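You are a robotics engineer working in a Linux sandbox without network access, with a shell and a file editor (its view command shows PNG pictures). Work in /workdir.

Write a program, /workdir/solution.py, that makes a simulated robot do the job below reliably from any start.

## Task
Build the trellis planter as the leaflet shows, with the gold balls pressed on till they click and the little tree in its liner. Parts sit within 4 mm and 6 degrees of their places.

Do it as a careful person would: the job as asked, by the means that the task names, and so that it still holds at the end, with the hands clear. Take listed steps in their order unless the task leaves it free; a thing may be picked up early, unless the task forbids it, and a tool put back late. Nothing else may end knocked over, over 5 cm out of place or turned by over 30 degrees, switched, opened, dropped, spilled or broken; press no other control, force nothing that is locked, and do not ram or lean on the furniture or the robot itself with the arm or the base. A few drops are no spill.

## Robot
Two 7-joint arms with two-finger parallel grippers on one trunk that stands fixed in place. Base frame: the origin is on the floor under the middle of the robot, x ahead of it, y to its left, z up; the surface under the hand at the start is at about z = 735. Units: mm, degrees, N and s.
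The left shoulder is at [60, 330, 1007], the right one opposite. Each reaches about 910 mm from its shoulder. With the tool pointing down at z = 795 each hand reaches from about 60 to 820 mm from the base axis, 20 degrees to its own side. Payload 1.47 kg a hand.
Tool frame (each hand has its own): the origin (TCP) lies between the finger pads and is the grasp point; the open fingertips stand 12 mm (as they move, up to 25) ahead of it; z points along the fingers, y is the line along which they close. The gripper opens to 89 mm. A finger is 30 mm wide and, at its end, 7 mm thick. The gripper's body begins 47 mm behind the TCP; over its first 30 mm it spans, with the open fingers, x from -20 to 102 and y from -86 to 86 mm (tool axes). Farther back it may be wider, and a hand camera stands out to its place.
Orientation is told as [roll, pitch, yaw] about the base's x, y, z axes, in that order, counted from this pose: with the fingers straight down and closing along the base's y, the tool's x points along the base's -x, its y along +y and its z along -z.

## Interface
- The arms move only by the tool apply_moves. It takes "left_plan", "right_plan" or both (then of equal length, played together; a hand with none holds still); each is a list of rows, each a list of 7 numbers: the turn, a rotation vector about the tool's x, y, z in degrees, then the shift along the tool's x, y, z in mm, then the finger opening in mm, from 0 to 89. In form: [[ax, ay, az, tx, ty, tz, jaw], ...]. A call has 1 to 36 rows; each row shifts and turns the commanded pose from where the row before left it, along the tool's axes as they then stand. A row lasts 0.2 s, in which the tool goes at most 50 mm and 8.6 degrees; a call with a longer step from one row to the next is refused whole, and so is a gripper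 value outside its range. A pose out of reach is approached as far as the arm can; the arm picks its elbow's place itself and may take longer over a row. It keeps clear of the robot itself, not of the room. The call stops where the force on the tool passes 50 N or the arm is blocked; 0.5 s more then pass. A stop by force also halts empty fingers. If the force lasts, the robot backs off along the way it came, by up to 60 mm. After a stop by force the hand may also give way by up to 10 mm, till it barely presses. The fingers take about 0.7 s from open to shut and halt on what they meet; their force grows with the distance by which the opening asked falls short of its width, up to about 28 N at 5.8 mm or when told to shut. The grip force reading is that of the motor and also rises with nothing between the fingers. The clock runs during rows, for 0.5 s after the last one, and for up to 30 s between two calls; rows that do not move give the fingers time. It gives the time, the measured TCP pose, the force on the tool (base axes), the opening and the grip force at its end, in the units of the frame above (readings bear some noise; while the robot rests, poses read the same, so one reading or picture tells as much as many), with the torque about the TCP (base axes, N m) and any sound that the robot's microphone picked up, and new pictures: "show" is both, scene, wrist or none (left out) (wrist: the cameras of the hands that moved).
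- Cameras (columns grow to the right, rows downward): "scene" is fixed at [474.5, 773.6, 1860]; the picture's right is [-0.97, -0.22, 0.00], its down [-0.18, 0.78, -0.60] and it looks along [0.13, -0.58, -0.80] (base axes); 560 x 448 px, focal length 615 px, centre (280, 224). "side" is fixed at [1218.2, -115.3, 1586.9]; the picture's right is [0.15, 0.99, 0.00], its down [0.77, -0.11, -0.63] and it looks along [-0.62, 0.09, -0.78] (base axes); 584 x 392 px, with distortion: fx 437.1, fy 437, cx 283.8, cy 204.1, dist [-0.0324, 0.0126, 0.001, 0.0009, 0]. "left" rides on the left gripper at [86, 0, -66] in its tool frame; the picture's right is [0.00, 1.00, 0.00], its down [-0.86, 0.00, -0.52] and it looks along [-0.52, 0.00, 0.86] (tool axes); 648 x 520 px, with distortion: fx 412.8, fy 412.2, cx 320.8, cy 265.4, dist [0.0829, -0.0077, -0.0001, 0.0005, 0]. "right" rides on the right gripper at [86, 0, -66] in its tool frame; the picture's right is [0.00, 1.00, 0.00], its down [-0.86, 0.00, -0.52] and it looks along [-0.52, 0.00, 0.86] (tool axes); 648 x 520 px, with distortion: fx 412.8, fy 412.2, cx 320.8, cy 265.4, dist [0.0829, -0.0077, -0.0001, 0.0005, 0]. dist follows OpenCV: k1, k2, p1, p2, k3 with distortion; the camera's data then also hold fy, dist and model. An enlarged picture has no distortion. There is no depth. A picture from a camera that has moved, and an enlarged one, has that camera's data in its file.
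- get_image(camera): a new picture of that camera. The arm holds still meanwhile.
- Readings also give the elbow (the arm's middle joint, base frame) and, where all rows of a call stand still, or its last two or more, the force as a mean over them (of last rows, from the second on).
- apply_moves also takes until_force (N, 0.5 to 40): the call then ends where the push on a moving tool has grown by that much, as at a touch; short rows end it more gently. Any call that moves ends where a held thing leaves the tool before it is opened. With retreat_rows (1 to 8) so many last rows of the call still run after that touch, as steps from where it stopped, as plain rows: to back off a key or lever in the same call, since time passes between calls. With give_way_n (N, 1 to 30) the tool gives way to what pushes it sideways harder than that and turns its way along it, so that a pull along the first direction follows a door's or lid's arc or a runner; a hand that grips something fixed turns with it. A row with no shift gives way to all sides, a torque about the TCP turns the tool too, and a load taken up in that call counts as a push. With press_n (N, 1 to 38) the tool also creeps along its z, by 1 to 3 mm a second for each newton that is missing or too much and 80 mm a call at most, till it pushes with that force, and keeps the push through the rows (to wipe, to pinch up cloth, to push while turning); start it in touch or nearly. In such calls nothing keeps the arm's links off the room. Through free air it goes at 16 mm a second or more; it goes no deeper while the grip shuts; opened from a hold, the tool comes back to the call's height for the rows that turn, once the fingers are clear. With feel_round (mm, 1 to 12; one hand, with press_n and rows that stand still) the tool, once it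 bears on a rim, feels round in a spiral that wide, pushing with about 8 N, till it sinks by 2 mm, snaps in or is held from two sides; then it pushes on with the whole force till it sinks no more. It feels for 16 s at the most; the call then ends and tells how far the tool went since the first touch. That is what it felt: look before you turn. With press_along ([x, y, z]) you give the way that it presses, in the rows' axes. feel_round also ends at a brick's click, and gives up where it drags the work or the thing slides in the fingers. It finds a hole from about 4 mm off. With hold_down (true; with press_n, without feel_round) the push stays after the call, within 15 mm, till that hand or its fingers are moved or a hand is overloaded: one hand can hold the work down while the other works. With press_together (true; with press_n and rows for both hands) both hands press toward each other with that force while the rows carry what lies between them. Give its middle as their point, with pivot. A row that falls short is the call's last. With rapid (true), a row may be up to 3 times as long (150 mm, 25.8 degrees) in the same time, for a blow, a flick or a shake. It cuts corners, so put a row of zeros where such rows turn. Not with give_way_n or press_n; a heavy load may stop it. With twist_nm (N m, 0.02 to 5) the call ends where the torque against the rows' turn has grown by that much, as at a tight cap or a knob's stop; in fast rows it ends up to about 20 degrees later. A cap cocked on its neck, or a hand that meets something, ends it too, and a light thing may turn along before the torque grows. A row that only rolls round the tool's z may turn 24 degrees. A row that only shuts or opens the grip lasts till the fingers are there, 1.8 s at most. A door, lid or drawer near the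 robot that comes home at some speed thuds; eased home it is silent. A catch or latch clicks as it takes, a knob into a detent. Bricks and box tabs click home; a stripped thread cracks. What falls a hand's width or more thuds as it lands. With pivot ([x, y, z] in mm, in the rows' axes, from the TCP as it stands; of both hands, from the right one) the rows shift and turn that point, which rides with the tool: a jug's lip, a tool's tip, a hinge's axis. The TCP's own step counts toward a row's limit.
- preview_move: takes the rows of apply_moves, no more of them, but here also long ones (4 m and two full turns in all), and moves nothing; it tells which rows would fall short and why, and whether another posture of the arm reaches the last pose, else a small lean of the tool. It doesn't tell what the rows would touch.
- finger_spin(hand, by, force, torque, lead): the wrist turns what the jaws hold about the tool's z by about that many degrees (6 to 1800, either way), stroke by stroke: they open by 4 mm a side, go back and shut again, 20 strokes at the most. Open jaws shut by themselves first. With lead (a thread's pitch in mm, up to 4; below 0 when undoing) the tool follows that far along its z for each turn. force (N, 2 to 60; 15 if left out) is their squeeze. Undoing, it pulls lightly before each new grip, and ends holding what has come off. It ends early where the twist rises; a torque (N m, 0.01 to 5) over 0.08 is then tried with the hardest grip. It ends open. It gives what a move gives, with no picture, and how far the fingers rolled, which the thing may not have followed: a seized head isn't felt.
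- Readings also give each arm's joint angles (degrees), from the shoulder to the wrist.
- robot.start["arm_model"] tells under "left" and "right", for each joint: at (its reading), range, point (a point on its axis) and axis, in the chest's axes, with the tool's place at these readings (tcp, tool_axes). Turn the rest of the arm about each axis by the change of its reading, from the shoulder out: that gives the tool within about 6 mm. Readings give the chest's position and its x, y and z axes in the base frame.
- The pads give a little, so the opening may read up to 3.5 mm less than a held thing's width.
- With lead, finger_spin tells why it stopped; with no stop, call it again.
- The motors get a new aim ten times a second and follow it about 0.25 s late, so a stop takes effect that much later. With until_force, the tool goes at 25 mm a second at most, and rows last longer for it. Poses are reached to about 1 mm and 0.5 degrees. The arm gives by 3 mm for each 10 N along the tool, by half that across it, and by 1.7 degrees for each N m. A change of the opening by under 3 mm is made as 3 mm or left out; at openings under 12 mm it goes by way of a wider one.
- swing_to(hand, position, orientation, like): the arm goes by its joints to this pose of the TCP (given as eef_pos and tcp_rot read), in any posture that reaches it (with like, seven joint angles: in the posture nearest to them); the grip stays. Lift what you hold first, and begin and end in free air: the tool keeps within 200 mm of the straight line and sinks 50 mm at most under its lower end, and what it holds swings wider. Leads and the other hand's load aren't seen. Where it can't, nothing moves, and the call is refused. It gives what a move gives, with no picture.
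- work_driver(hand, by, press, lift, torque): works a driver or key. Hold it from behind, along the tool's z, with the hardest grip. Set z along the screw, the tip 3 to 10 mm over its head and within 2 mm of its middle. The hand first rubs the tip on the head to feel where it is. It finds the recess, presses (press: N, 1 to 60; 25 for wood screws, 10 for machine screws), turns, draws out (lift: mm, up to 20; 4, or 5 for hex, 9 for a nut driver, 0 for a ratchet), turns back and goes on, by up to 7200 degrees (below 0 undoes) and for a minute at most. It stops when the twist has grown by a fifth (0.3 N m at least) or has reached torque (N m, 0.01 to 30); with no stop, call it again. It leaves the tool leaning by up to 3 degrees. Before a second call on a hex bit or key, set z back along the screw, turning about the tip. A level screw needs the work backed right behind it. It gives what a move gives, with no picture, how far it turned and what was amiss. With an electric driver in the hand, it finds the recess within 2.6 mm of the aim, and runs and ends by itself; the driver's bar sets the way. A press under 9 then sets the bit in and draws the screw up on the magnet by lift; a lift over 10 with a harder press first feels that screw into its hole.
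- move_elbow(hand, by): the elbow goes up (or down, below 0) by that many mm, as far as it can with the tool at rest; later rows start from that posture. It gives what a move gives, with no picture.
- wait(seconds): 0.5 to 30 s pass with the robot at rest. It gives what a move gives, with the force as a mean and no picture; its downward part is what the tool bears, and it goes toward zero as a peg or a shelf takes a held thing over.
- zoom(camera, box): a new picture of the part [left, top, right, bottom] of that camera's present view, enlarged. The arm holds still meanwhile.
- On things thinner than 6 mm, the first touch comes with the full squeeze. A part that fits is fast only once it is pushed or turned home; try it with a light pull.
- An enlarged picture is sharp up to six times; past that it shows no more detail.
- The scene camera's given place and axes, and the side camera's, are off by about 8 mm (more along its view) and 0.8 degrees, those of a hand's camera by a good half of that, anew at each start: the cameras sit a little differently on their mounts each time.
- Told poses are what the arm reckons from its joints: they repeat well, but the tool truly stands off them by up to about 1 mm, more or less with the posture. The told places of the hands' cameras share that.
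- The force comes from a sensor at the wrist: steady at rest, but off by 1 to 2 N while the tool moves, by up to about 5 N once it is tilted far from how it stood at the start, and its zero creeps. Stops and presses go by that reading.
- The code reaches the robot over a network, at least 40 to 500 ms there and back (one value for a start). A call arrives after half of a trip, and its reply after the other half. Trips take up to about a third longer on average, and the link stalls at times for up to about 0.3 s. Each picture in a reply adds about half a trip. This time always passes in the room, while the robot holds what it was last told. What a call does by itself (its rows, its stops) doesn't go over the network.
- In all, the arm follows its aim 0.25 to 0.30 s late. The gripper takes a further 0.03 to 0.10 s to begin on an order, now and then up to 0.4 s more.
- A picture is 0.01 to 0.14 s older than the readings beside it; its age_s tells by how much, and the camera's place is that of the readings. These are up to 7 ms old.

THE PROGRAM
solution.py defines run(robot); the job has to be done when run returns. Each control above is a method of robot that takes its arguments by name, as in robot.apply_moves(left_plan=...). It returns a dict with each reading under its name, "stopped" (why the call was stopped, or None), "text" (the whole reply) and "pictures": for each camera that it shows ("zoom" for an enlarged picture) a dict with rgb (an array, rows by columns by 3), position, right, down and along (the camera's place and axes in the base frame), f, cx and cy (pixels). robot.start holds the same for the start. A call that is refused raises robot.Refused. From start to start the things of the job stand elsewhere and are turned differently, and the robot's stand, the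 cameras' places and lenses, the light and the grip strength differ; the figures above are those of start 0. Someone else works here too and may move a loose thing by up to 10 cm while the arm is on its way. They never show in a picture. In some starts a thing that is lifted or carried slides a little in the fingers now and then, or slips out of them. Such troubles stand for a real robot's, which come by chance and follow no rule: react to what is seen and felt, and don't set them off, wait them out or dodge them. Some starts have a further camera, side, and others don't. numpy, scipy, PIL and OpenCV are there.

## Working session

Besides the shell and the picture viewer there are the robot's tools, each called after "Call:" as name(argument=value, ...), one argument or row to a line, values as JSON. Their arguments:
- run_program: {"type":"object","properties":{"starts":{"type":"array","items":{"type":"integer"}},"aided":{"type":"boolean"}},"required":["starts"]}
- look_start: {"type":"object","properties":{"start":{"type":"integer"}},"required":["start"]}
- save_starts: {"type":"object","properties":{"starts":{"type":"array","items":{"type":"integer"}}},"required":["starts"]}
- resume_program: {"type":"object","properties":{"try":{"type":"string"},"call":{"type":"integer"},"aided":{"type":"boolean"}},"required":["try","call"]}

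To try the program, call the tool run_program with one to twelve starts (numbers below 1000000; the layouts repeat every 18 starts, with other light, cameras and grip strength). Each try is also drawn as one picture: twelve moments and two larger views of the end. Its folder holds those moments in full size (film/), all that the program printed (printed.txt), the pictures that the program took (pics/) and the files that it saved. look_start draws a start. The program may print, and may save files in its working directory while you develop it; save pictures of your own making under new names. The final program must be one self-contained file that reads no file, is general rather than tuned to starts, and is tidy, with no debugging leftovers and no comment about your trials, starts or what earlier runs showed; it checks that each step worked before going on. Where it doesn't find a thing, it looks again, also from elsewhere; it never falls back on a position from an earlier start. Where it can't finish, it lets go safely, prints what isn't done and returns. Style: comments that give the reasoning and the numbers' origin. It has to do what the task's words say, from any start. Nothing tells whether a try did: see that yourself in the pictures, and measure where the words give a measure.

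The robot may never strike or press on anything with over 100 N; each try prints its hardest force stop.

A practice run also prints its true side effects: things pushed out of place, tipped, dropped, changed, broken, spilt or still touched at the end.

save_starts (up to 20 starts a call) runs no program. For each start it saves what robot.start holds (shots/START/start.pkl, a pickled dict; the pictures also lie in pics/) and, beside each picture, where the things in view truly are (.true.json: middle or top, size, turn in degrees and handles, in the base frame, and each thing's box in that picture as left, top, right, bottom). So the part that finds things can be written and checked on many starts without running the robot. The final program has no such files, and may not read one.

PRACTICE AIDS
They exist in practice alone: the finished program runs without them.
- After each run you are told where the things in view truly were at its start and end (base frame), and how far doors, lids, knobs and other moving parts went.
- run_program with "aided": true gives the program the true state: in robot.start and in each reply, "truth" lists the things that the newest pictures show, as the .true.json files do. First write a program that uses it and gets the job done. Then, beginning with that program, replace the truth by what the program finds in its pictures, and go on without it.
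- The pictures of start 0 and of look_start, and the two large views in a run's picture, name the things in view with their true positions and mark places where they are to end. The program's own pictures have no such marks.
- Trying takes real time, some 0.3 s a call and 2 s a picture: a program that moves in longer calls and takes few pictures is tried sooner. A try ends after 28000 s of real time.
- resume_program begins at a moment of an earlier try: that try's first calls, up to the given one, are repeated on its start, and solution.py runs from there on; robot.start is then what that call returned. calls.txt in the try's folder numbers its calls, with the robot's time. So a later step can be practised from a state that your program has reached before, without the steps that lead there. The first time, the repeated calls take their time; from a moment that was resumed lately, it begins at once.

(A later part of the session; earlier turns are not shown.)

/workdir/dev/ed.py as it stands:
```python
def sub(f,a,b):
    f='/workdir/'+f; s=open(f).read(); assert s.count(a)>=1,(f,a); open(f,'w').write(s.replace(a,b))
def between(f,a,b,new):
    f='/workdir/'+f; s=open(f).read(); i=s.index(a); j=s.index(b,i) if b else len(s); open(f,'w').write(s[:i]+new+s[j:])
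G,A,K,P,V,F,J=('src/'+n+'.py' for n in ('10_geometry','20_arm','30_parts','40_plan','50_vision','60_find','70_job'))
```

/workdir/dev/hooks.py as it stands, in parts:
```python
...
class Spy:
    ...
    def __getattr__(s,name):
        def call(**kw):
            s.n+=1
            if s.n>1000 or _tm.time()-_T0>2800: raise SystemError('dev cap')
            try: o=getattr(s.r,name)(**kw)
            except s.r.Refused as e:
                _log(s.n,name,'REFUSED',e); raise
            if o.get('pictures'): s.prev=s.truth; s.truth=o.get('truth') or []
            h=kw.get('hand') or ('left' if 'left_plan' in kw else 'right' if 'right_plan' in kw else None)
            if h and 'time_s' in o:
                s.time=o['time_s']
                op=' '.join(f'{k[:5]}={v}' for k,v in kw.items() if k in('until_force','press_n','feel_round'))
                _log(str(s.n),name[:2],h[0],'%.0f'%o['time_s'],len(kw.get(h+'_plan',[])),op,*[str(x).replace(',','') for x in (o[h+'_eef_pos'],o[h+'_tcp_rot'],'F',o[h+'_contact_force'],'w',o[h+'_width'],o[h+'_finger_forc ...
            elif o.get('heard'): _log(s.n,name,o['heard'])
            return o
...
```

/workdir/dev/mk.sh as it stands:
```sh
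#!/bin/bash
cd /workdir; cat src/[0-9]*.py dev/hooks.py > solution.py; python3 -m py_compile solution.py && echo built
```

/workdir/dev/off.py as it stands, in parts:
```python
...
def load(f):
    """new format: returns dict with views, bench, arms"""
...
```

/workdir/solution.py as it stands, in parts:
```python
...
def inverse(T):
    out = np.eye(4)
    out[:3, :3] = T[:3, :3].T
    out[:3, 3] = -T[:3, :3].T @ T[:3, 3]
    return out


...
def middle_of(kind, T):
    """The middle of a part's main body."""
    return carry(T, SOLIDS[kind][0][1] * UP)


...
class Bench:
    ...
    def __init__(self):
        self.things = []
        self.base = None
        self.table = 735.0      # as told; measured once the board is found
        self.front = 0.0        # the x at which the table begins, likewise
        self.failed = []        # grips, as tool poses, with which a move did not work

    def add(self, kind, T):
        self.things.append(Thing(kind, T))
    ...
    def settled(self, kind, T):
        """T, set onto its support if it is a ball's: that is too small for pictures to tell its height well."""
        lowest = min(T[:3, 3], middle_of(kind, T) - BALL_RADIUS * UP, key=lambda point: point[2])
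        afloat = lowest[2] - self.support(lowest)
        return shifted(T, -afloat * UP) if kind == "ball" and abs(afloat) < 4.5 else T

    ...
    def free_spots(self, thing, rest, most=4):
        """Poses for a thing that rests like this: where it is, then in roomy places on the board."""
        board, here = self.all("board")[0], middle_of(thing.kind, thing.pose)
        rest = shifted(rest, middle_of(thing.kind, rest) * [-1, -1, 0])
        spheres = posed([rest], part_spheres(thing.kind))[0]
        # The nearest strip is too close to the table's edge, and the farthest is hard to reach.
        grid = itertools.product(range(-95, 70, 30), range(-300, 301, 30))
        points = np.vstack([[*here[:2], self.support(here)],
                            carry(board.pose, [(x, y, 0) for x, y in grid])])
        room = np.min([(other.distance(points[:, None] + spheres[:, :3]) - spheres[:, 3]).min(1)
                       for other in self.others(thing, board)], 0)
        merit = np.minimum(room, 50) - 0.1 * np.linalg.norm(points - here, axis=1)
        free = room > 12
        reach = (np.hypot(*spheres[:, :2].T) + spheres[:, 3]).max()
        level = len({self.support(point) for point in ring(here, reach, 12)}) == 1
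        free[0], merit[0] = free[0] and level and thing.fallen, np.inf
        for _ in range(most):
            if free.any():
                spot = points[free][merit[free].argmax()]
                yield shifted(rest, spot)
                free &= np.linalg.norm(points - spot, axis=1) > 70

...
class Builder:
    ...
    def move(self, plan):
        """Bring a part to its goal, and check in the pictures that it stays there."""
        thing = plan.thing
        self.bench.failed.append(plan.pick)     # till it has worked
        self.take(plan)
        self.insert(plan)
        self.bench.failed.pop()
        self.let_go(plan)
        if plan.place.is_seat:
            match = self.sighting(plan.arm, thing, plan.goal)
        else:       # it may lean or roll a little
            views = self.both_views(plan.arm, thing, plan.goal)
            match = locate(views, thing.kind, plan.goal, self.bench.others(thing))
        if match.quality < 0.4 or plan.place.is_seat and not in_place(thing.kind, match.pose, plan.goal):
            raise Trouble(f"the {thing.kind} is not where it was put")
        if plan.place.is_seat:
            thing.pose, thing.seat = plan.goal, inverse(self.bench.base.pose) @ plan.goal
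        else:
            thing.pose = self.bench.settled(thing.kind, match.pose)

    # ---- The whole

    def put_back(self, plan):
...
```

View /tmp/s82.png

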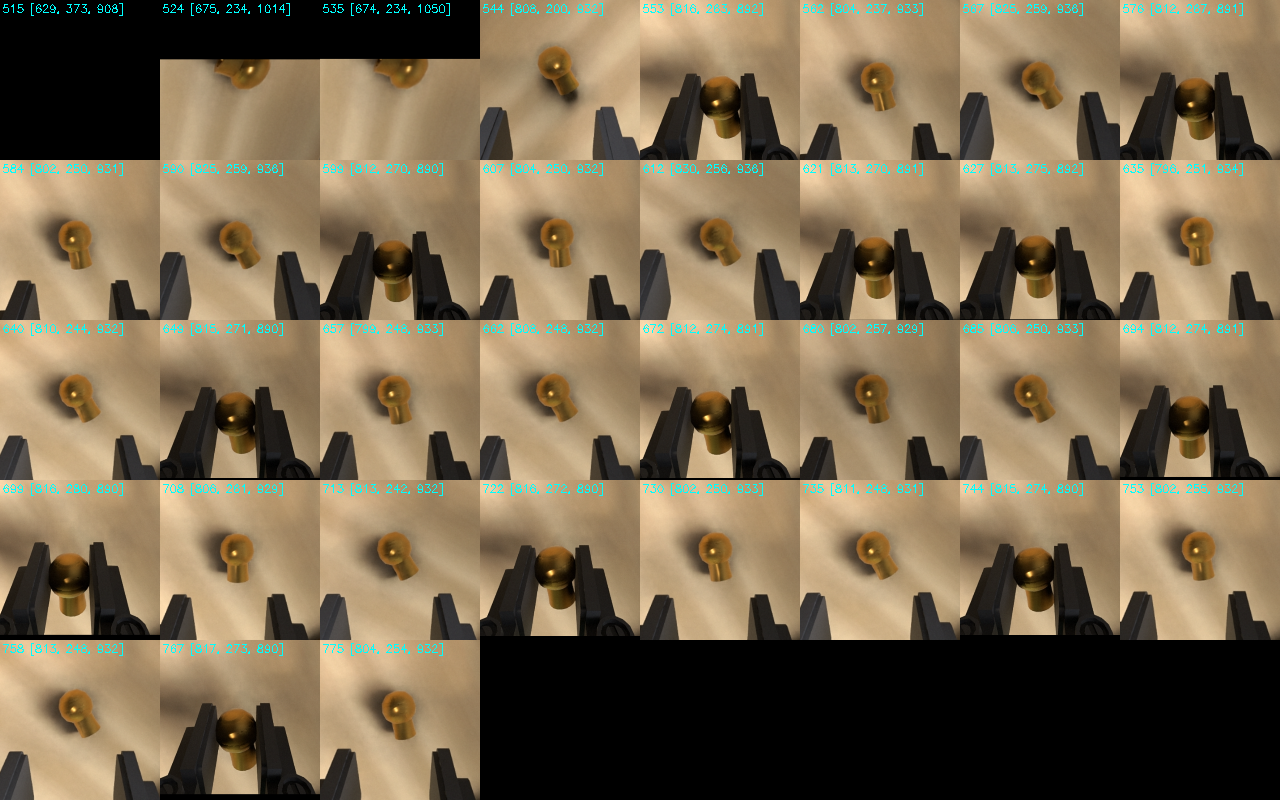

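```bash
cd /workdir/dev && cat t29.py; cat off.py | head -30; cd ..; python3 - <<'E'
import glob,json,os,numpy as np
fs=sorted((int(os.path.basename(f).split('_')[0]),f) for f in glob.glob('runs/026_start81/pics/*.json'))
o=[]
for n,f in fs:
    j=json.load(open(f)); p=np.round(j['position']).astype(int)
    if 'zoom' in f or p[0]<330: continue
    o.append('S' if abs(p[2]-1180)<6 else '%d%s(%d,%d,%d)'%(n,f.split('_')[-1][0],*p))
import re
print(re.sub(r'(S )+','[survey]\n',' '.join(o)+' '))
E
```

```text
"""Monte Carlo: a ball lies anywhere"""
from t7 import *
import io,contextlib
def case(n):
    rng=np.random.default_rng(n); b=layout(n%18); y0=b.base.position[1]
    for k in('post','panel','rim'):
        for t,s in zip(b.all(k),SEATS[k]): t.pose=b.base.pose@s; t.seat=s
    balls=b.all('ball'); order=rng.permutation(4)
    for t,i in zip(balls[1:],order): t.seat=SEATS['ball'][i]; t.pose=b.base.pose@t.seat
    t=balls[0]; gap=rng.uniform(0,8)
    def ok(p,yaw):
        T=pose((*p,b.support([*p,0])),(0,0,yaw))@LYING['ball']
        s=posed([T],np.array([[0,0,21,12],[0,0,5,6.5]]))[0]
        return T if min((x.distance(s[:,:3])-s[:,3]).min() for x in b.others(t) if x.kind!='board' or T[2,3]<748)>gap else None
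    while True:
        p=np.array([rng.uniform(505,800),y0+rng.uniform(-60,430)]); yaw=rng.uniform(0,360); T=ok(p,yaw)
        if T is not None and abs(p-b.base.position[:2]).max()>74: break
    a=rng.uniform(0,6.3)
    for _ in range(60):
        p=p+np.array([np.cos(a),np.sin(a)]); U=ok(p,yaw)
        if U is None or p[0]<500 or abs(U[2,3]-T[2,3])>1: break
        T=U
    t.pose=T; return b,t
if __name__=='__main__':
  for n in map(int,sys.argv[1:]):
    b,t=case(n); t0=time.time(); m=middle_of('ball',t.pose)-b.base.position*[0,1,0]; h=heading(t.pose[:3,2])
    o=io.StringIO()
    with contextlib.redirect_stdout(o): dry(b,list(mkarms().values()),['ball'])
    print(n,'OK  ' if not b.loose('ball') else 'FAIL',m,'%.0f'%h,o.getvalue()[:130],'cpu %.0f'%(time.time()-t0),flush=True)
import sys,os,glob,pickle,time,json
src=''.join(open(f).read() for f in sorted(glob.glob('/workdir/src/[1-7]*.py')))
D_=f'/tmp/lib{os.getpid()}'; os.makedirs(D_,exist_ok=True); open(D_+'/lib.py','w').write(src); sys.path.insert(0,D_)
from lib import *
np.set_printoptions(precision=1,suppress=True,linewidth=220)
class FR: start=pickle.load(open('/workdir/shots/0/start.pkl','rb'))
def mkarms():
    rd=dict(FR.start); return {h:Arm(FR,h,rd) for h in('left','right')}
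def loadv(f,arms):
    pic,rd,meta=pickle.load(open(f,'rb')); a=arms[meta['hand']]; a.readings.update(rd)
    if not isinstance(pic['rgb'],np.ndarray) or pic['rgb'].ndim<3: pic['rgb']=cv2.imdecode(pic['rgb'],1)
    v=View(pic,a); v.meta=meta; v.rgb=pic['rgb']; v.name=os.path.basename(f); return v
def draw(v,items,others=(),crop=True,size=400):
    S=3; im=cv2.resize((255*(v.rgb/255.)**0.7).astype(np.uint8),None,fx=S,fy=S,interpolation=cv2.INTER_CUBIC); allp=[]
    for kind,T,col in items:
        e=v.visible_edges(kind,T,[o for o in others if o.pose is not T])
        if len(e):
            p,_=v.trace(e,T); allp.append(p)
            for q in p: cv2.circle(im,(int((q[0]+.5)*S),int((q[1]+.5)*S)),2 if crop else 3,col,-1)
    if crop and allp:
        p=np.vstack(allp)*S; c=(p.min(0)+p.max(0))/2; h=(p.max(0)-p.min(0)).max()/2+30
        im=cv2.getRectSubPix(im,(int(2*h),int(2*h)),tuple(c)); im=cv2.resize(im,(size,size),interpolation=cv2.INTER_AREA)
    else: im=cv2.resize(im,(size,size if crop else size*520//648),interpolation=cv2.INTER_AREA)
    im=np.ascontiguousarray(im[::-1,::-1]); cv2.putText(im,v.name[:-4],(3,14),0,0.5,(255,255,0)); return im
def sheet(ims,f,cols=4):
    while len(ims)%cols: ims=ims+[ims[0]*0]
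    cv2.imwrite(f,np.vstack([np.hstack(ims[i:i+cols]) for i in range(0,len(ims),cols)])[...,::-1])
def load(f):
    """new format: returns dict with views, bench, arms"""
    d=pickle.load(open(f,'rb')); arms=mkarms()
0l(339,184,1124) 0r(340,-181,1090) 0s(390,478,1682) [survey]
59l(526,-13,1104) 63l(579,-174,1071) 67l(611,-14,1089) 70l(526,-43,1075) 78r(525,-12,1102) 82r(591,158,1071) 85r(610,-10,1087) 89r(524,18,1074) [survey]
143r(557,-319,983) 153r(641,47,956) 164r(641,47,988) 170r(556,-371,984) 180r(670,-155,958) 190r(669,-151,989) 196r(556,-424,984) 206r(553,-156,957) 211r(555,-148,963) 222r(554,-147,994) 232l(561,-240,991) 242l(675,-24,966) 248l(674,-23,971) 257l(672,-24,971) 267l(672,-26,970) 276l(672,-25,971) 286l(672,-26,971) 296l(671,-14,998) 302l(630,185,956) 311l(704,47,1030) 323l(702,48,980) 328l(688,203,965) 338l(695,-68,1043) 350l(683,-71,988) 355l(740,183,954) 365l(559,-96,1030) 377l(561,-96,986) [survey]
471l(563,-93,986) 481l(558,-95,1031) 492l(556,-96,978) 497l(782,212,971) 507l(675,-79,1046) 512l(672,-83,1050) 523l(672,-69,994) 529l(837,64,922) 542l(672,51,1007) 547l(673,50,1011) 556l(673,49,1011) 568l(660,47,1034) 573l(727,105,903) [survey]
623l(777,196,903) 632l(561,134,1001) 637l(565,126,1010) 647l(561,125,1049) 657l(513,38,919) 666l(740,11,1016) 671l(749,14,1017) 676l(754,13,1008) 685l(755,11,1007) 694l(757,13,1006) 705l(742,20,1047) 714l(841,91,929) 723l(588,-116,1030) [survey]
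778l(836,82,928) 788l(590,-117,1030) 793l(596,-105,1036) 798l(589,-100,1058) 808l(584,-97,1072) 813l(589,-100,1054) 818l(586,-100,1037) 828l(587,-102,1037) 837l(590,-102,1037) 846l(588,-100,1038) 855l(588,-101,1038) 864l(586,-101,1037) 874l(578,-80,1071) [survey]
984r(449,256,873) 993r(599,168,904) 1002r(541,174,915) 1007r(675,176,924) 1016r(734,-34,1020) 1021r(740,-27,1017) 1031r(729,-34,1052) 1040r(730,-251,1019) 1049r(644,-100,1103) [survey]
1105r(682,-89,1019) 1115r(523,20,1104) 1120r(520,22,1106) 1131r(524,21,1042) [survey]
1182l(652,-95,1036) 1191l(528,-41,1098) 1196l(521,-42,1097) 1207l(521,-41,1036) [survey]
1258r(685,-73,1045) 1267r(644,-101,1103) 1272r(644,-106,1107) 1283r(642,-107,1044) 1288r(665,-257,1084) [survey]
1309r(670,17,1113) 
```

View /workdir/runs/026_start81/film.png

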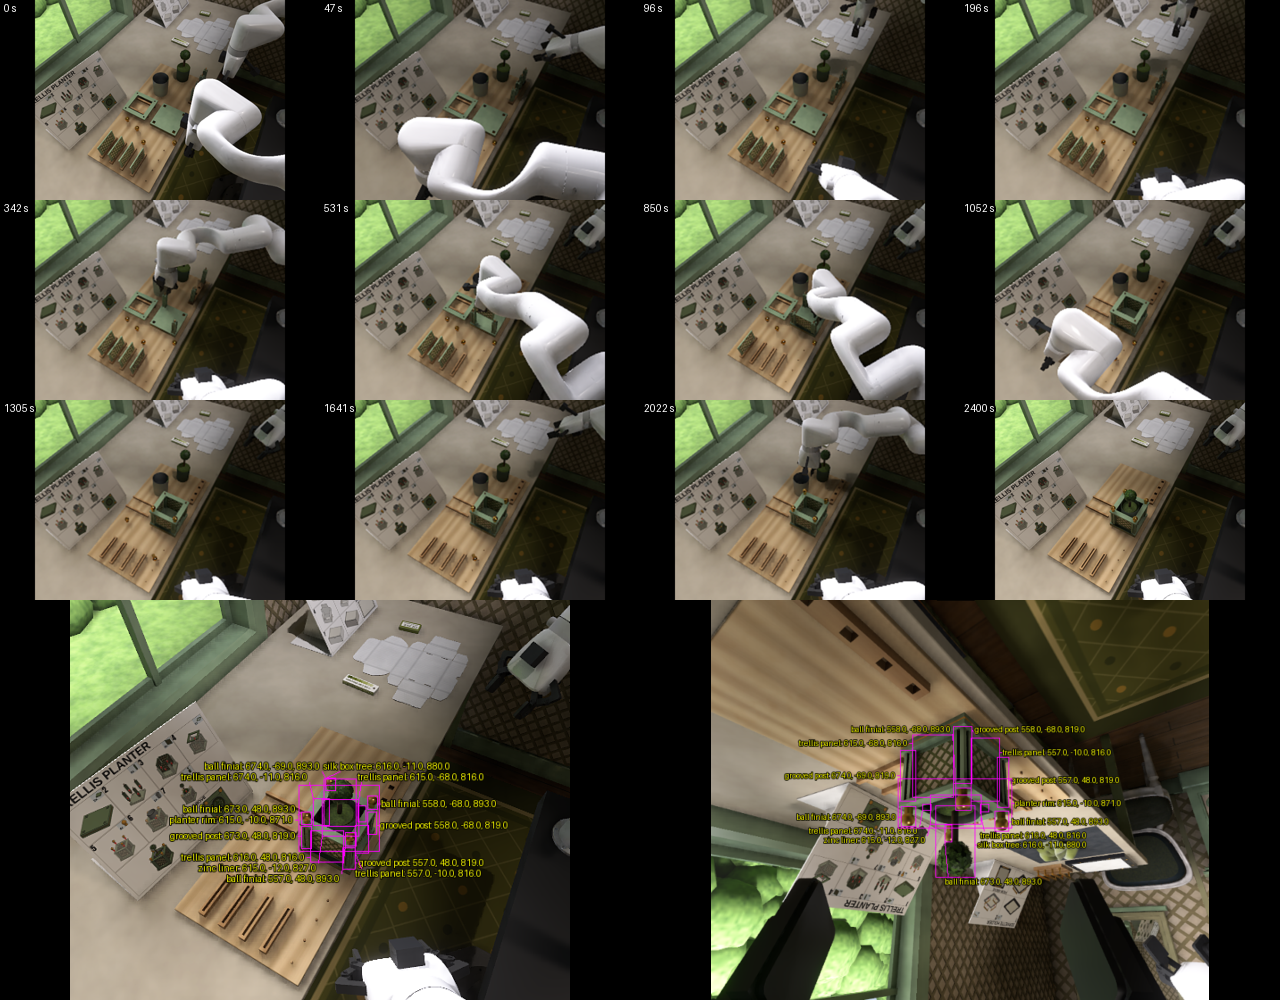

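```bash
cd /workdir/dev && cat > e93.py <<'E'
from ed import *
sub(P,'''        self.failed = []        # grips, as tool poses, with which a move did not work
''','''        self.failed = []        # grips, as tool poses, with which a move did not work
        self.stops = []         # poses in which parts were put down since one was last built in
''')
sub(P,'''        free[0], merit[0] = free[0] and level and thing.fallen, np.inf
''','''        free[0], merit[0] = free[0] and level and thing.fallen, merit.max() + 1
        for T in self.stops:        # where it was put down like this before, that led nowhere
            if abs(T[2, 2] - rest[2, 2]) < 0.5:
                merit -= 100 * (np.linalg.norm(points - middle_of(thing.kind, T), axis=1) < 50 + reach)
''')
sub(J,'''            thing.pose, thing.seat = plan.goal, inverse(self.bench.base.pose) @ plan.goal
        else:
            thing.pose = self.bench.settled(thing.kind, match.pose)
''','''            thing.pose, thing.seat = plan.goal, inverse(self.bench.base.pose) @ plan.goal
            self.bench.stops.clear()
        else:
            thing.pose = self.bench.settled(thing.kind, match.pose)
            self.bench.stops.append(thing.pose)
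''')
E
python3 e93.py; cd ..; bash dev/mk.sh; sed -i 's/s.n>1000 or/s.n>335 or/' solution.py; cat src/60_find.py | sed -n 1,85p
```

```text
built
# --------------------------------------------------------------------------
# Finding things on the table
# --------------------------------------------------------------------------

CELL = 2.5
FIELD = np.stack(np.meshgrid(np.arange(420, 1000, CELL), np.arange(-740, 740, CELL),
                             indexing="ij"), -1)       # all of the table that the arms can reach
COLOUR = {"ball": "gold", "liner": "zinc", "tree": "green"}     # the rest is painted sage
SAGE = np.array([-0.11, 0, -0.25])      # its usual log ratios to green


# How each kind can rest: its pose over the support, the height of a telling cross-section,
# and the turn about the vertical after which it looks the same.
RESTS = {
    "base": [(pose((0, 0, BASE_THICK)), BASE_THICK - 1, 90)],
    "tree": [(pose(), POT_TOP - 10, 1), (LYING["tree"], POT_RADIUS, 360)],
    "liner": [(pose(), LINER_TOP - 2, 1)],
    "rim": [(pose((0, 0, 14)), 20, 90), (pose(), 7, 90)],     # on its rack, or off it
    "panel": [(pose(), PANEL_TOP - 4, 180)],
    "post": [(pose(), POST_TOP - 12, 90)],
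    "ball": [(pose(), BALL_MIDDLE, 1), (LYING["ball"], BALL_RADIUS, 360)],
}


def at_height(plane, z):
    return np.dstack([plane, np.full(plane.shape[:2], z)])


def colour_slice(views, colour, z):
    """For each cell of the table at height z: how much of the colour the views show there.

    Only what really is at that height shows in all of them at the same cell.
    """
    total = sum(sample(view.colour(colour), view.project(at_height(FIELD, z))) for view in views)
    return (total[..., 0] / np.maximum(total[..., 1], 2)) ** 2


def candidates(bench, views, kind, support, rest, height, period):
    """Rough poses where the colour has the shape of the part's cross-section, the best first."""
    patch = np.stack(np.meshgrid(*[np.arange(-60, 61) * CELL] * 2, indexing="ij"), -1)
    colours = colour_slice(views, COLOUR.get(kind, "sage"), support + height)
    yaws, scores = np.arange(0, period, 10), []
    for yaw in yaws:
        inside = Thing(kind, spin(yaw) @ rest).distance(at_height(patch, height)) < 0.3
        around = ndimage.binary_dilation(inside, iterations=5) & ~inside
        scores.append(cv2.filter2D(colours, -1, inside / inside.sum() - around / around.sum()))
    best = np.max(scores, 0)
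    peaks = zip(*np.nonzero((best == ndimage.maximum_filter(best, 15)) & (best > 0.1)
                            & (FIELD[..., 0] > bench.front)))
    for i, j in sorted(peaks, key=lambda cell: -best[cell]):
        yaw = yaws[np.argmax([score[i, j] for score in scores])]
        T = pose((*FIELD[i, j], support), (0, 0, yaw)) @ rest
        if not bench.occupied(kind, T):
            yield T


def locate(views, kind, guess, others):
    """The fit of a thing that is known to within about 10 mm and 10 degrees."""
    middle = middle_of(kind, guess)
    match = Match([view for view in views if view.sees(middle[None])[0]], kind, guess,
                  others, pose(middle, (0, 0, heading(guess[:3, 1]) - 90)))
    if kind == "panel":     # it may lean in its slot, or stand on top of a rack
        match.scan((4, 10, 8, 9, 0, 5), (2, 2, 8, 3, 1, 5)).scan((4, 6, 12, 4, 0, 0), 2)
        return match.refine((8, 8, 8, 4, 1, 8))
    match.scan((6, 6, 10, 0, 0, 6), (2, 2, 5, 1, 1, 6))
    if kind == "ball":      # only its small neck tells which way it lies
        match.scan((1.5, 1.5, 0, 0, 0, 60), (1.5, 1.5, 1, 1, 1, 10))
    return match.refine((8, 8, 8, 1, 1, 8), (6, 4, 3, 2, 2))


def accept(bench, matches, least):
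    """Add the best of these fits to the bench, as far as such things are missing."""
    for match in sorted(matches, key=lambda match: -match.quality):
        kind, T = match.kind, match.pose
        lowest = min(carry(T, part_spheres(kind)[:, :3]), key=lambda point: point[2])
        ok = (match.quality > least and bench.missing(kind) and not bench.occupied(kind, T)
              and lowest[2] > bench.support(lowest) - 2
              # What one picture alone shows may be at any distance.
              and match.count > 1.3 * max(len(view.visible_edges(kind, T, ())) for view in match.views))
        DEBUG(kind, ok, match.quality, T, match.count)
        if ok:
            bench.add(kind, bench.settled(kind, T))


def resting_fits(bench, views, kind, support):
```

Call:
run_program(
  starts=[81],
  aided=true,
)

```text
start 81: the program ran to its end; ended at 659 s after 335 calls; force stops 0; side effects: tp panel3 is still touched; picture: runs/027_start81/film.png
truly, at the start (base frame, mm): grooved post middle [560.0, -182.0, 813.0], turned -90.0 degrees; grooved post middle [560.0, -234.0, 813.0], turned -90.0 degrees; grooved post middle [560.0, -286.0, 813.0], turned -90.0 degrees; grooved post middle [560.0, -338.0, 813.0], turned -90.0 degrees; trellis panel middle [625.0, 270.0, 794.0], turned -90.0 degrees; trellis panel middle [683.0, 270.0, 794.0], turned -90.0 degrees; trellis panel middle [741.0, 270.0, 794.0], turned -90.0 degrees; trellis panel middle [799.0, 270.0, 794.0], turned -90.0 degrees; planter rim middle [794.0, -10.0, 763.0], turned -90.0 degrees; zinc liner middle [750.0, -159.0, 805.0], turned 18.0 degrees; silk box tree middle [685.0, -317.0, 853.0], turned -117.0 degrees; ball finial middle [662.0, 169.0, 761.0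], turned 137.0 degrees; ball finial middle [731.0, 121.0, 761.0], turned 79.0 degrees; ball finial middle [528.0, 97.0, 761.0], turned 12.0 degrees; ball finial middle [806.0, 100.0, 761.0], turned -153.0 degrees; planter base middle [615.0, -10.0, 756.0], turned -90.0 degrees
truly, at the end (base frame, mm): grooved post middle [673.0, 48.0, 819.0], turned -90.0 degrees; grooved post middle [557.0, 48.0, 819.0], turned 0.0 degrees; grooved post middle [557.0, -68.0, 819.0], turned -90.0 degrees; grooved post middle [673.0, -68.0, 819.0], turned -90.0 degrees; trellis panel middle [615.0, 47.0, 816.0], turned 0.0 degrees; trellis panel middle [557.0, -11.0, 816.0], turned -91.0 degrees; trellis panel middle [614.0, -69.0, 816.0], turned 0.0 degrees; trellis panel middle [673.0, -9.0, 922.0], turned -91.0 degrees; planter rim middle [794.0, -10.0, 763.0], turned -90.0 degrees; zinc liner middle [750.0, -159.0, 805.0], turned 18.0 degrees; silk box tree middle [685.0, -317.0, 853.0], turned -117.0 degrees; ball finial middle [662.0, 169.0, 761.0], turned 137.0 degrees; ball finial middle [731.0, 121.0, 761.0], turned 79.0 degrees; ball finial middle [528.0, 97.0, 761.0], turned 12.0 degrees; ball finial middle [806.0, 100.0, 761.0], turned -153.0 degrees; planter base middle [615.0, -10.0, 756.0], turned -90.0 degrees
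CRASH SystemError('dev cap')
```

```bash
cd /workdir && cp dev/solution_v026.py solution.py; L=runs/027_start81/log.txt; grep "CAL\|STOCK\|UNFOUND\|TROUBLE\|FIND base" $L | cut -c1-150; grep "HAVE" $L | tail -15| cut -c1-90;  grep "PLAN\|PRE\|GAUGE\|INSPECT\|ENTERED" $L | cut -c1-110; grep -n "def calibrate" -A62 src/50_vision.py src/60_find.py | cut -d- -f3- 
```

```text
FIND base True q 0.78 n 577 [613.9  -8.7 753.5] tilt 1
FIND base 0 q 0.65 n 523 [617.4 -11.8 763.7] tilt 0
CAL n 6 rms 1.00 [-7.8 -1.1  4.6] [-2.9  6.4  1.5]
CAL n 6 rms 0.44 [  2.5  -2.4 -13.2] [ 3.1 -1.  -1.2]
STOCK 68s missing ['panel', 'ball']
  UNFOUND trellis panel (625.0, 270.0, 794.0) 0
  UNFOUND trellis panel (799.0, 270.0, 794.0) 0
  UNFOUND trellis panel (741.0, 270.0, 794.0) 0
  UNFOUND trellis panel (683.0, 270.0, 794.0) 0
  UNFOUND ball finial (662.0, 169.0, 761.0) 0
  UNFOUND ball finial (806.0, 100.0, 761.0) 0
STOCK 40s missing []
  HAVE tree [ 684.2 -316.3  745. ] vs [-1.1  1.5  0. ] tilt 0.4/0
  HAVE liner [ 748.4 -158.9  745.7] vs [-1.6  0.7  0.7] tilt 0.6/0
  HAVE rim [793.7 -14.3 757.7] vs [-0.4 -4.3 -0.8] tilt 0.9/0
  HAVE panel [625.  269.4 742.4] vs [ 0.7 -0.3 -2.6] tilt 0.9/0
  HAVE post [ 560.2 -338.6  745.8] vs [-0.5 -0.   0.8] tilt 0.8/0
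  HAVE post [ 560.1 -235.3  744.4] vs [-0.2 -0.7 -0.6] tilt 0.5/0
  HAVE post [ 560.3 -287.3  744.1] vs [-0.1 -0.8 -0.9] tilt 0.6/0
  HAVE post [ 561.3 -183.9  744.2] vs [ 0.3 -1.1 -0.8] tilt 1.1/0
  HAVE ball [729.2 118.9 743.3] vs [-1.7 -2.  -1.3] tilt 0.5/0
  HAVE ball [804.1  97.8 743.3] vs [-1.8 -2.3 -1.3] tilt 0.6/0
  HAVE ball [660.9 167.7 743.3] vs [-0.8 -1.  -1.3] tilt 1.4/0
  HAVE ball [526.8  96.9 743.3] vs [-1.3 -0.1 -1.3] tilt 0.4/0
  HAVE panel [801.8 268.  743.1] vs [ 2.9 -2.  -1.9] tilt 0.2/0
  HAVE panel [743.9 270.  743.6] vs [ 2.8 -0.6 -1.4] tilt 0.7/0
  HAVE panel [680.4 268.9 744.1] vs [ 0.3 -0.7 -1. ] tilt 3.5/0
PLAN post right [ 560.1 -235.3  744.4] tilt 1 -> [557.3  47.8 749.3] seat slant 1/0 d17 cost 7.6 nudge 0
  PRE post q 0.90 n 135 [2.5 2.3 0.  0.1 0.4 0.7] vs [ 2.2  1.6 -0.6] tilt 0.4/0
  GAUGE post q 0.78 n 251 [ 1.6 -0.3 -1.7  0.4  0.6  0. ] vs [-1.4 -0.1 -2.8] tilt 1.2/0
  ENTERED False 12.7
  GAUGE post q 0.77 n 251 [-0.1 -0.1 -0.1 -0.1  0.   0. ] vs [-1.1  0.5 -2.6] tilt 0.2/1
  ENTERED False 12.4
  GAUGE post q 0.79 n 252 [-0.   0.1  0.   0.  -0.3  0. ] vs [-1.3 -0.2 -2.6] tilt 0.2/1
  ENTERED False 14.2
  GAUGE post q 0.77 n 258 [ 0.1  0.2  0.2 -0.1 -0.1  0. ] vs [-1.7  0.5 -3. ] tilt 0.6/1
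  ENTERED True 9.1
  INSPECT post q 0.85 n 332 [-0.3  0.5 -0.7 -1.4  0.4  1.4] vs [-0.2 -0.5 -2.4] tilt 1.4/0
PLAN post right [ 560.3 -287.3  744.1] tilt 1 -> [557.  -68.2 749.3] seat slant 1/0 d17 cost 7.6 nudge 0
  PRE post q 0.95 n 166 [2.5 2.7 0.  0.1 0.6 2.5] vs [ 2.1  2.  -0.8] tilt 0.5/0
  GAUGE post q 0.67 n 289 [ 0.3  1.4 -1.3  0.2  0.5 -0. ] vs [ 0.   1.7 -2.6] tilt 0.1/1
  ENTERED True 9.7
  INSPECT post q 0.84 n 320 [-0.1  2.2 -2.   2.1  0.2  1. ] vs [-0.1  1.9 -3.8] tilt 2.1/0
PLAN post right [ 560.2 -338.6  745.8] tilt 1 -> [673.  -68.5 749.3] seat slant 1/0 d17 cost 7.6 nudge 0
  PRE post q 0.98 n 191 [ 3.1  1.3 -0.1  0.2  0.7  1.2] vs [2.3 1.4 0.7] tilt 0.3/0
  GAUGE post q 0.81 n 270 [-1.   0.7 -2.2  0.5 -0.2  0. ] vs [ 0.1 -0.3 -1.8] tilt 0.5/0
  ENTERED True 8.9
  INSPECT post q 0.77 n 312 [ 1.1 -0.5  0.7  0.7 -0.1 -0.3] vs [ 1.1 -0.9 -1.1] tilt 0.7/0
PLAN post left [ 561.3 -183.9  744.2] tilt 1 -> [673.3  47.5 749.3] seat slant 11/10 d17 cost 7.8 nudge 0
  PRE post q 0.84 n 144 [ 3.1 -2.7  0.  -0.1  0.6 -3. ] vs [ 3.1 -3.9 -0.8] tilt 0.9/0
  GAUGE post q 0.72 n 248 [ 3.1 -1.5 -0.5 -0.  -2.5 -0. ] vs [ 0.9  0.3 -2.4] tilt 2.5/1
  GAUGE post q 0.73 n 247 [ 0.4  0.  -0.4 -0.1  0.2  0. ] vs [ 0.9  0.2 -2.5] tilt 0.3/2
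  ENTERED True 8.7
  INSPECT post q 0.81 n 308 [ 0.4  0.9 -0.3 -0.6  0.5  0.4] vs [ 0.7  0.5 -2.1] tilt 0.8/0
PLAN panel left [625.  269.4 742.4] tilt 1 -> [615.3  47.7 765.3] seat slant 1/0 d17 cost 9.0 nudge 0
  PRE panel q 0.73 n 147 [ 0.9  1.   0.1  0.  -0.1  1.8] vs [ 1.6  0.7 -2.5] tilt 0.9/0
  GAUGE panel q 0.73 n 418 [-4.1 -1.5  0.1 -0.3 -1.4  0.1] vs [ 0.6  0.7 -1.5] tilt 1.2/1
  ENTERED True 85.4
  INSPECT panel q 0.85 n 331 [ 0.  -0.1 -0.8  0.9 -0.3  0.1] vs [ 0.3  0.8 -2.6] tilt 1.0/0
PLAN panel left [743.9 270.  743.6] tilt 1 -> [615.  -68.3 765.3] seat slant 7/8 d17 cost 9.3 nudge 0
  PRE panel q 0.75 n 146 [ 0.2 -0.9  0.1  0.1  0.   0.2] vs [ 3.  -1.5 -1.3] tilt 0.8/0
  GAUGE panel q 0.69 n 409 [-0.6 -1.7 -0.6  0.4  0.3  0. ] vs [ 0.8  0.9 -1.3] tilt 0.6/1
  ENTERED True 86.2
  INSPECT panel q 0.76 n 384 [-0.  -0.8 -1.2  0.4 -0.1 -0. ] vs [ 1.   1.4 -3. ] tilt 0.4/0
PLAN panel left [680.4 268.9 744.1] tilt 4 -> [557.2 -10.2 765.3] seat slant 4/0 d17 cost 7.6 nudge 0
  PRE panel q 0.56 n 146 [-0.1  6.5  0.  -0.   0.   0.4] vs [ 0.2  5.8 -1. ] tilt 3.5/0
  GAUGE panel q 0.80 n 400 [-4.2 -1.8 -0.9  0.8 -0.5  0.6] vs [ 1.   1.6 -0.9] tilt 1.2/1
  ENTERED True 86.2
  INSPECT panel q 0.75 n 375 [ 0.  -0.7 -0.2  0.8  0.1 -0.3] vs [ 0.8  0.8 -2. ] tilt 0.8/0
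PLAN panel left [801.8 268.  743.1] tilt 0 -> [673.2 -10.5 765.3] seat slant 13/12 d17 cost 12.0 nudge 6
  PRE panel q 0.74 n 146 [ 0.2 -0.5  0.   0.3  0.2 -0. ] vs [ 3.1 -2.4 -1.8] tilt 0.4/0
  GAUGE panel q 0.80 n 385 [ 3.2 -1.3  1.4  0.6 -0.1  0.6] vs [ 0.4  0.4 -1.3] tilt 0.3/0
src/60_find.py:187:def calibrate(arm, views, guess):
    """Find the camera's true mount and its colour cast from views of the base. Returns the base's pose.

    The told mount is several mm off, and the sockets leave half a millimetre.
    """
    marks = np.array([(k * x, k * y, 0) for x, y in CORNERS for k in (0.8, BASE_HALF / CORNER)])
    seen = []
    for view in views:
        if view.sees(carry(guess, marks)).mean() > 0.7:
            match = Match([view], "base", guess).scan((21, 21, 12, 0, 0, 0), (3, 3, 6, 1, 1, 1))
            if match.refine((20, 20, 20, 2, 2, 5), (10, 6, 3, 2, 2)).quality > 0.7:
                seen.append((view, view.project(carry(match.pose, marks))))
    if len(seen) < 2:
        raise Trouble(f"the {arm.name} hand did not see enough of the base")

    def unpack(x):
        return CAMERA @ pose(x[:3], x[3:6]), levelled(guess) @ pose(x[6:9], (0, 0, x[9]))

    def misfit(x):
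        camera, base = unpack(x)
        errors = [(view.project(carry(base, marks), view.tool @ camera) - pixels).ravel()
                  for view, pixels in seen]
        # The last terms hold what the views leave open near the told mount.
        return np.concatenate(errors + [x[:3] / 8, x[3:6]])

    result = optimize.least_squares(misfit, np.zeros(10))
    DEBUG("cal", len(seen), result)
    arm.camera, base = unpack(result.x)
    paint = np.vstack([sample(view.logs, view.project(carry(base, marks / 2))[None])[0] for view, _ in seen])
    arm.cast = np.median(paint - paint[:, 1:2], axis=0) - SAGE
    return base
```

```bash
cd /workdir && for f in runs/01[35]*/log.txt; do echo -n "$(basename $(dirname $f)) "; grep -h "^CAL" $f | tr '\n' ' '; echo; done | cut -c1-150; grep -n "^class View" -A95 src/50_vision.py | cut -d- -f2-; python3 - <<'E'
import pickle,glob
for d in ('027_start81','015_start65'):
    k=pickle.load(open(sorted(glob.glob(f'runs/{d}/*stock.pkl'))[0],'rb'))
    for v in (k['views'][0],k['views'][6]): print({a:b for a,b in v['pic'].items() if a in('f','fy','cx','cy','dist','age_s')})
E
```

```text
013_start48 CAL n 8 rms 0.48 [0.8 3.5 8.8] [-2.1 -1.9 -1.8] CAL n 6 rms 0.14 [-2.9  0.3 -5.7] [ 2.2 -0.2 -4.5] 
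013_start49 CAL n 6 rms 0.21 [-0.4 -4.6 -3.6] [2.9 1.4 0.7] CAL n 6 rms 0.13 [ 1.2 -1.3 -0.7] [-1.8 -3.1 -2. ] 
013_start50 CAL n 6 rms 0.23 [ 0.3 -5.1  9.7] [-3.7  0.5 -0.9] CAL n 6 rms 0.24 [-1.  -1.2 -3.6] [ 1.3 -5.5 -4.7] 
013_start51 CAL n 6 rms 0.21 [ 0.7  1.4 -1.9] [-1.4 -1.3  3. ] CAL n 8 rms 0.24 [ 1.2 -5.5  5.1] [ 0.1 -1.8 -0.2] 
013_start52 CAL n 8 rms 0.21 [-3.5  0.5 -8.4] [-2.2  4.1  1.1] CAL n 6 rms 0.16 [ 0.9  0.6 -1. ] [ 1.1  5.7 -3. ] 
013_start53 CAL n 8 rms 0.17 [-2.5 -2.7  1.9] [ 1.   2.1 -0.8] CAL n 6 rms 0.18 [1.  3.8 6.7] [0.5 0.1 1.9] 
013_start54 CAL n 6 rms 0.22 [ 5.2 -3.5 -8.7] [-1.  -3.6  0.7] CAL n 6 rms 0.20 [ 3.6 -0.3 -4.8] [ 1.4 -4.3  3.5] 
013_start55 CAL n 8 rms 0.27 [ 1.5 -2.9  5.4] [ 2.  -3.   1.3] CAL n 6 rms 0.24 [-1.5  1.6 -7.3] [-1.9 -4.8 -3.5] 
013_start56 CAL n 6 rms 0.19 [-3.4  0.8  5.6] [-0.  -5.1 -5.5] CAL n 6 rms 0.32 [ 0.9 -2.3 -3.9] [-2.1  0.5 -0.3] 
013_start57 CAL n 6 rms 0.17 [-3.3  3.5  3. ] [-1.   0.2  3.3] CAL n 6 rms 0.29 [-2.3 -2.5 -2. ] [ 1.4  0.4 -3.5] 
013_start58 CAL n 6 rms 0.25 [-0.7 -3.2  1.2] [ 3.6 -0.9  2.5] CAL n 6 rms 0.22 [1.7 4.2 6.7] [-2.3 -4.1  6.6] 
013_start59 CAL n 8 rms 0.22 [-2.9  1.7 -6.5] [ 0.6  5.3 -0. ] CAL n 6 rms 0.19 [ 4.2  2.8 -4.7] [-0.1  0.6 -4.3] 
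015_start49 CAL n 6 rms 0.18 [-0.7 -4.5 -2.6] [ 3.2  1.7 -0.1] CAL n 6 rms 0.14 [ 1.6 -1.6 -0.4] [-2.6 -3.7 -2.6] 
015_start60 CAL n 6 rms 0.17 [-6.2 -3.6 -2.1] [ 2.2 -1.5  1.8] CAL n 8 rms 0.19 [ 3.8 -5.7 -2.3] [ 1.9 -1.   3.1] 
015_start65 CAL n 6 rms 0.24 [ 2.  -0.7 -6. ] [ 3.6 -1.2  0.6] CAL n 6 rms 0.24 [ 0.3  2.4 -7.1] [-1.8 -1.1 -3.4] 
015_start67 CAL n 6 rms 0.26 [-0.4 -5.4  6.5] [ 1.1 -1.3 -1. ] CAL n 6 rms 0.33 [ 0.6  2.  -1. ] [ 1.6 -0.3  3. ] 
015_start68 CAL n 6 rms 0.17 [-1.8  0.7 -4.8] [-0.1 -2.1 -0.7] CAL n 6 rms 0.24 [-2.1  1.  -7.5] [ 0.8 -2.2 -2.2] 
164:class View:
    """A picture from a hand camera, with where that hand stood."""

    def __init__(self, picture, arm):
        self.arm, self.told = arm, shifted(arm.tool, -arm.bias)
        self.fingers = finger_solids(arm.width)
        self.screens = []       # what else is in the way, as (pose, solids)
        self.focal = np.array([picture["f"], picture.get("fy", picture["f"])])
        self.centre = np.array([picture["cx"], picture["cy"]]) - 0.5
        self.distortion = picture.get("dist", np.zeros(5))
        rgb = picture["rgb"].astype(np.float32)
        self.size = np.array(rgb.shape[1::-1])
        self.tone = 16 * np.sqrt(rgb + 8)       # evens out the contrast in light and shade

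        # Which way edges run, as a doubled angle, so that light-dark equals dark-light.
        smooth = cv2.GaussianBlur(self.tone, (0, 0), 0.9)
        gx, gy = (cv2.Sobel(smooth, -1, *order, scale=1 / 8) for order in ((1, 0), (0, 1)))
        xx, yy, xy = (gx * gx).sum(2), (gy * gy).sum(2), (gx * gy).sum(2)
        self.grain = np.dstack([xx - yy, 2 * xy]) / (xx + yy + 16)[..., None]

        self.logs = np.log(cv2.GaussianBlur(rgb, (0, 0), 1.2) + 4)

    def colour(self, name, known=()):
        """For each pixel: how surely it has that colour, and whether fingers and known things leave it clear.

        Channel ratios hold in any light. Each ramp lies between the part's and the board's or table's.
        """
        red, green, blue = (self.logs - self.arm.cast).transpose(2, 0, 1)
        if name == "gold":
            share = ramp(red - blue, 0.8, 1.1) * ramp(red - green, 0.05, 0.15)
        elif name == "zinc":
            share = ramp(red - blue, 0.3, 0.12) * ramp(green - blue, 0.22, 0.12) * ramp(green, 5.2, 4.8)
        else:
            share = ramp(green - red + 0.2 * (green - blue), 0.0, 0.08) * ramp(green - blue, 0.06, 0.14)
            share *= ramp(red - blue, 0.55, 0.4) if name == "sage" else 1
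        clear = np.ones_like(share)
        for T, solids in [(self.tool, self.fingers)] + [(thing.pose, SOLIDS[thing.kind]) for thing in known]:
            for _, middle, half in solids:
                half = np.r_[[half[0]] * (3 - len(half)), half] + 2     # the box round any solid
                corners = self.project(carry(T, middle + half * BOX_CORNERS))
                cv2.fillConvexPoly(clear, cv2.convexHull(corners.astype(np.int32)), 0)
        return np.dstack([share * clear, clear])

    @property
    def tool(self):
        return shifted(self.told, self.arm.bias)

    @property
    def pose(self):
        return self.tool @ self.arm.camera

    def project(self, points, camera=None):
        """Pixels of points in the base frame; far outside for what is out of the lens's field."""
        q = carry(inverse(self.pose if camera is None else camera), points)
        x, y = (np.clip(q[..., i] / np.maximum(q[..., 2], 1e-3), -2, 2) for i in (0, 1))
        k1, k2, p1, p2, k3 = self.distortion
        r = x * x + y * y
        bulge = 1 + r * (k1 + r * (k2 + r * k3))
        return self.centre + self.focal * np.stack(
            [x * bulge + 2 * p1 * x * y + p2 * (r + 2 * x * x),
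             y * bulge + 2 * p2 * x * y + p1 * (r + 2 * y * y)], -1)

    def sees(self, points):
        """Which points are in the picture and not behind the robot."""
        pixels = self.project(points)
        seen = ((pixels > 4) & (pixels < self.size - 5)).all(1)
        for T, solids in [(self.tool, self.fingers)] + self.screens:
            back = inverse(T)
            seen &= ~hidden(carry(back, points), carry(back, self.pose[:3, 3]), solids, 0.8)
        return seen

    def mind(self, arm):
        """Note that the other arm, as it stands now, is in the picture."""
        body = arm_spheres(arm, [arm.tool], arm.width)[1][0]
        self.screens = [(arm.tool, finger_solids(arm.width)),
                        (pose(), [("globe", sphere[:3], sphere[3:]) for sphere in body])]

    def visible_edges(self, kind, T, others):
        eye = self.pose[:3, 3]
        own_eye = carry(inverse(T), eye)
        edges = edges_of(kind, own_eye)
        edges = edges[~hidden(edges[:, :3], own_eye, OPAQUE[kind], -0.3)]
        points = carry(T, edges[:, :3])
        keep = self.sees(points)
        for other in others:
            back = inverse(other.pose)
            keep &= ~hidden(carry(back, points), carry(back, eye), OPAQUE[other.kind], -0.3)
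        return edges[keep]

    def trace(self, edges, poses):
        """Pixels and unit normals of edge samples, for one pose or a stack of them."""
        turn = np.swapaxes(poses[..., :3, :3], -1, -2)
        points = edges[:, :3] @ turn + poses[..., None, :3, 3]
        pixels = self.project(points)
        along = unit(self.project(points + 0.2 * edges[:, 3:] @ turn) - pixels)
        return pixels, along[..., ::-1] * [1, -1]
{'f': 412.8, 'cx': 320.8, 'cy': 265.4, 'fy': 412.2, 'dist': array([ 0.0829, -0.0077, -0.0001,  0.0005,  0.    ]), 'age_s': 0.047}
{'f': 412.8, 'cx': 320.8, 'cy': 265.4, 'fy': 412.2, 'dist': array([ 0.0829, -0.0077, -0.0001,  0.0005,  0.    ]), 'age_s': 0.021}
{'f': 412.8, 'cx': 320.8, 'cy': 265.4, 'fy': 412.2, 'dist': array([ 0.0829, -0.0077, -0.0001,  0.0005,  0.    ]), 'age_s': 0.027}
{'f': 412.8, 'cx': 320.8, 'cy': 265.4, 'fy': 412.2, 'dist': array([ 0.0829, -0.0077, -0.0001,  0.0005,  0.    ]), 'age_s': 0.033}
```

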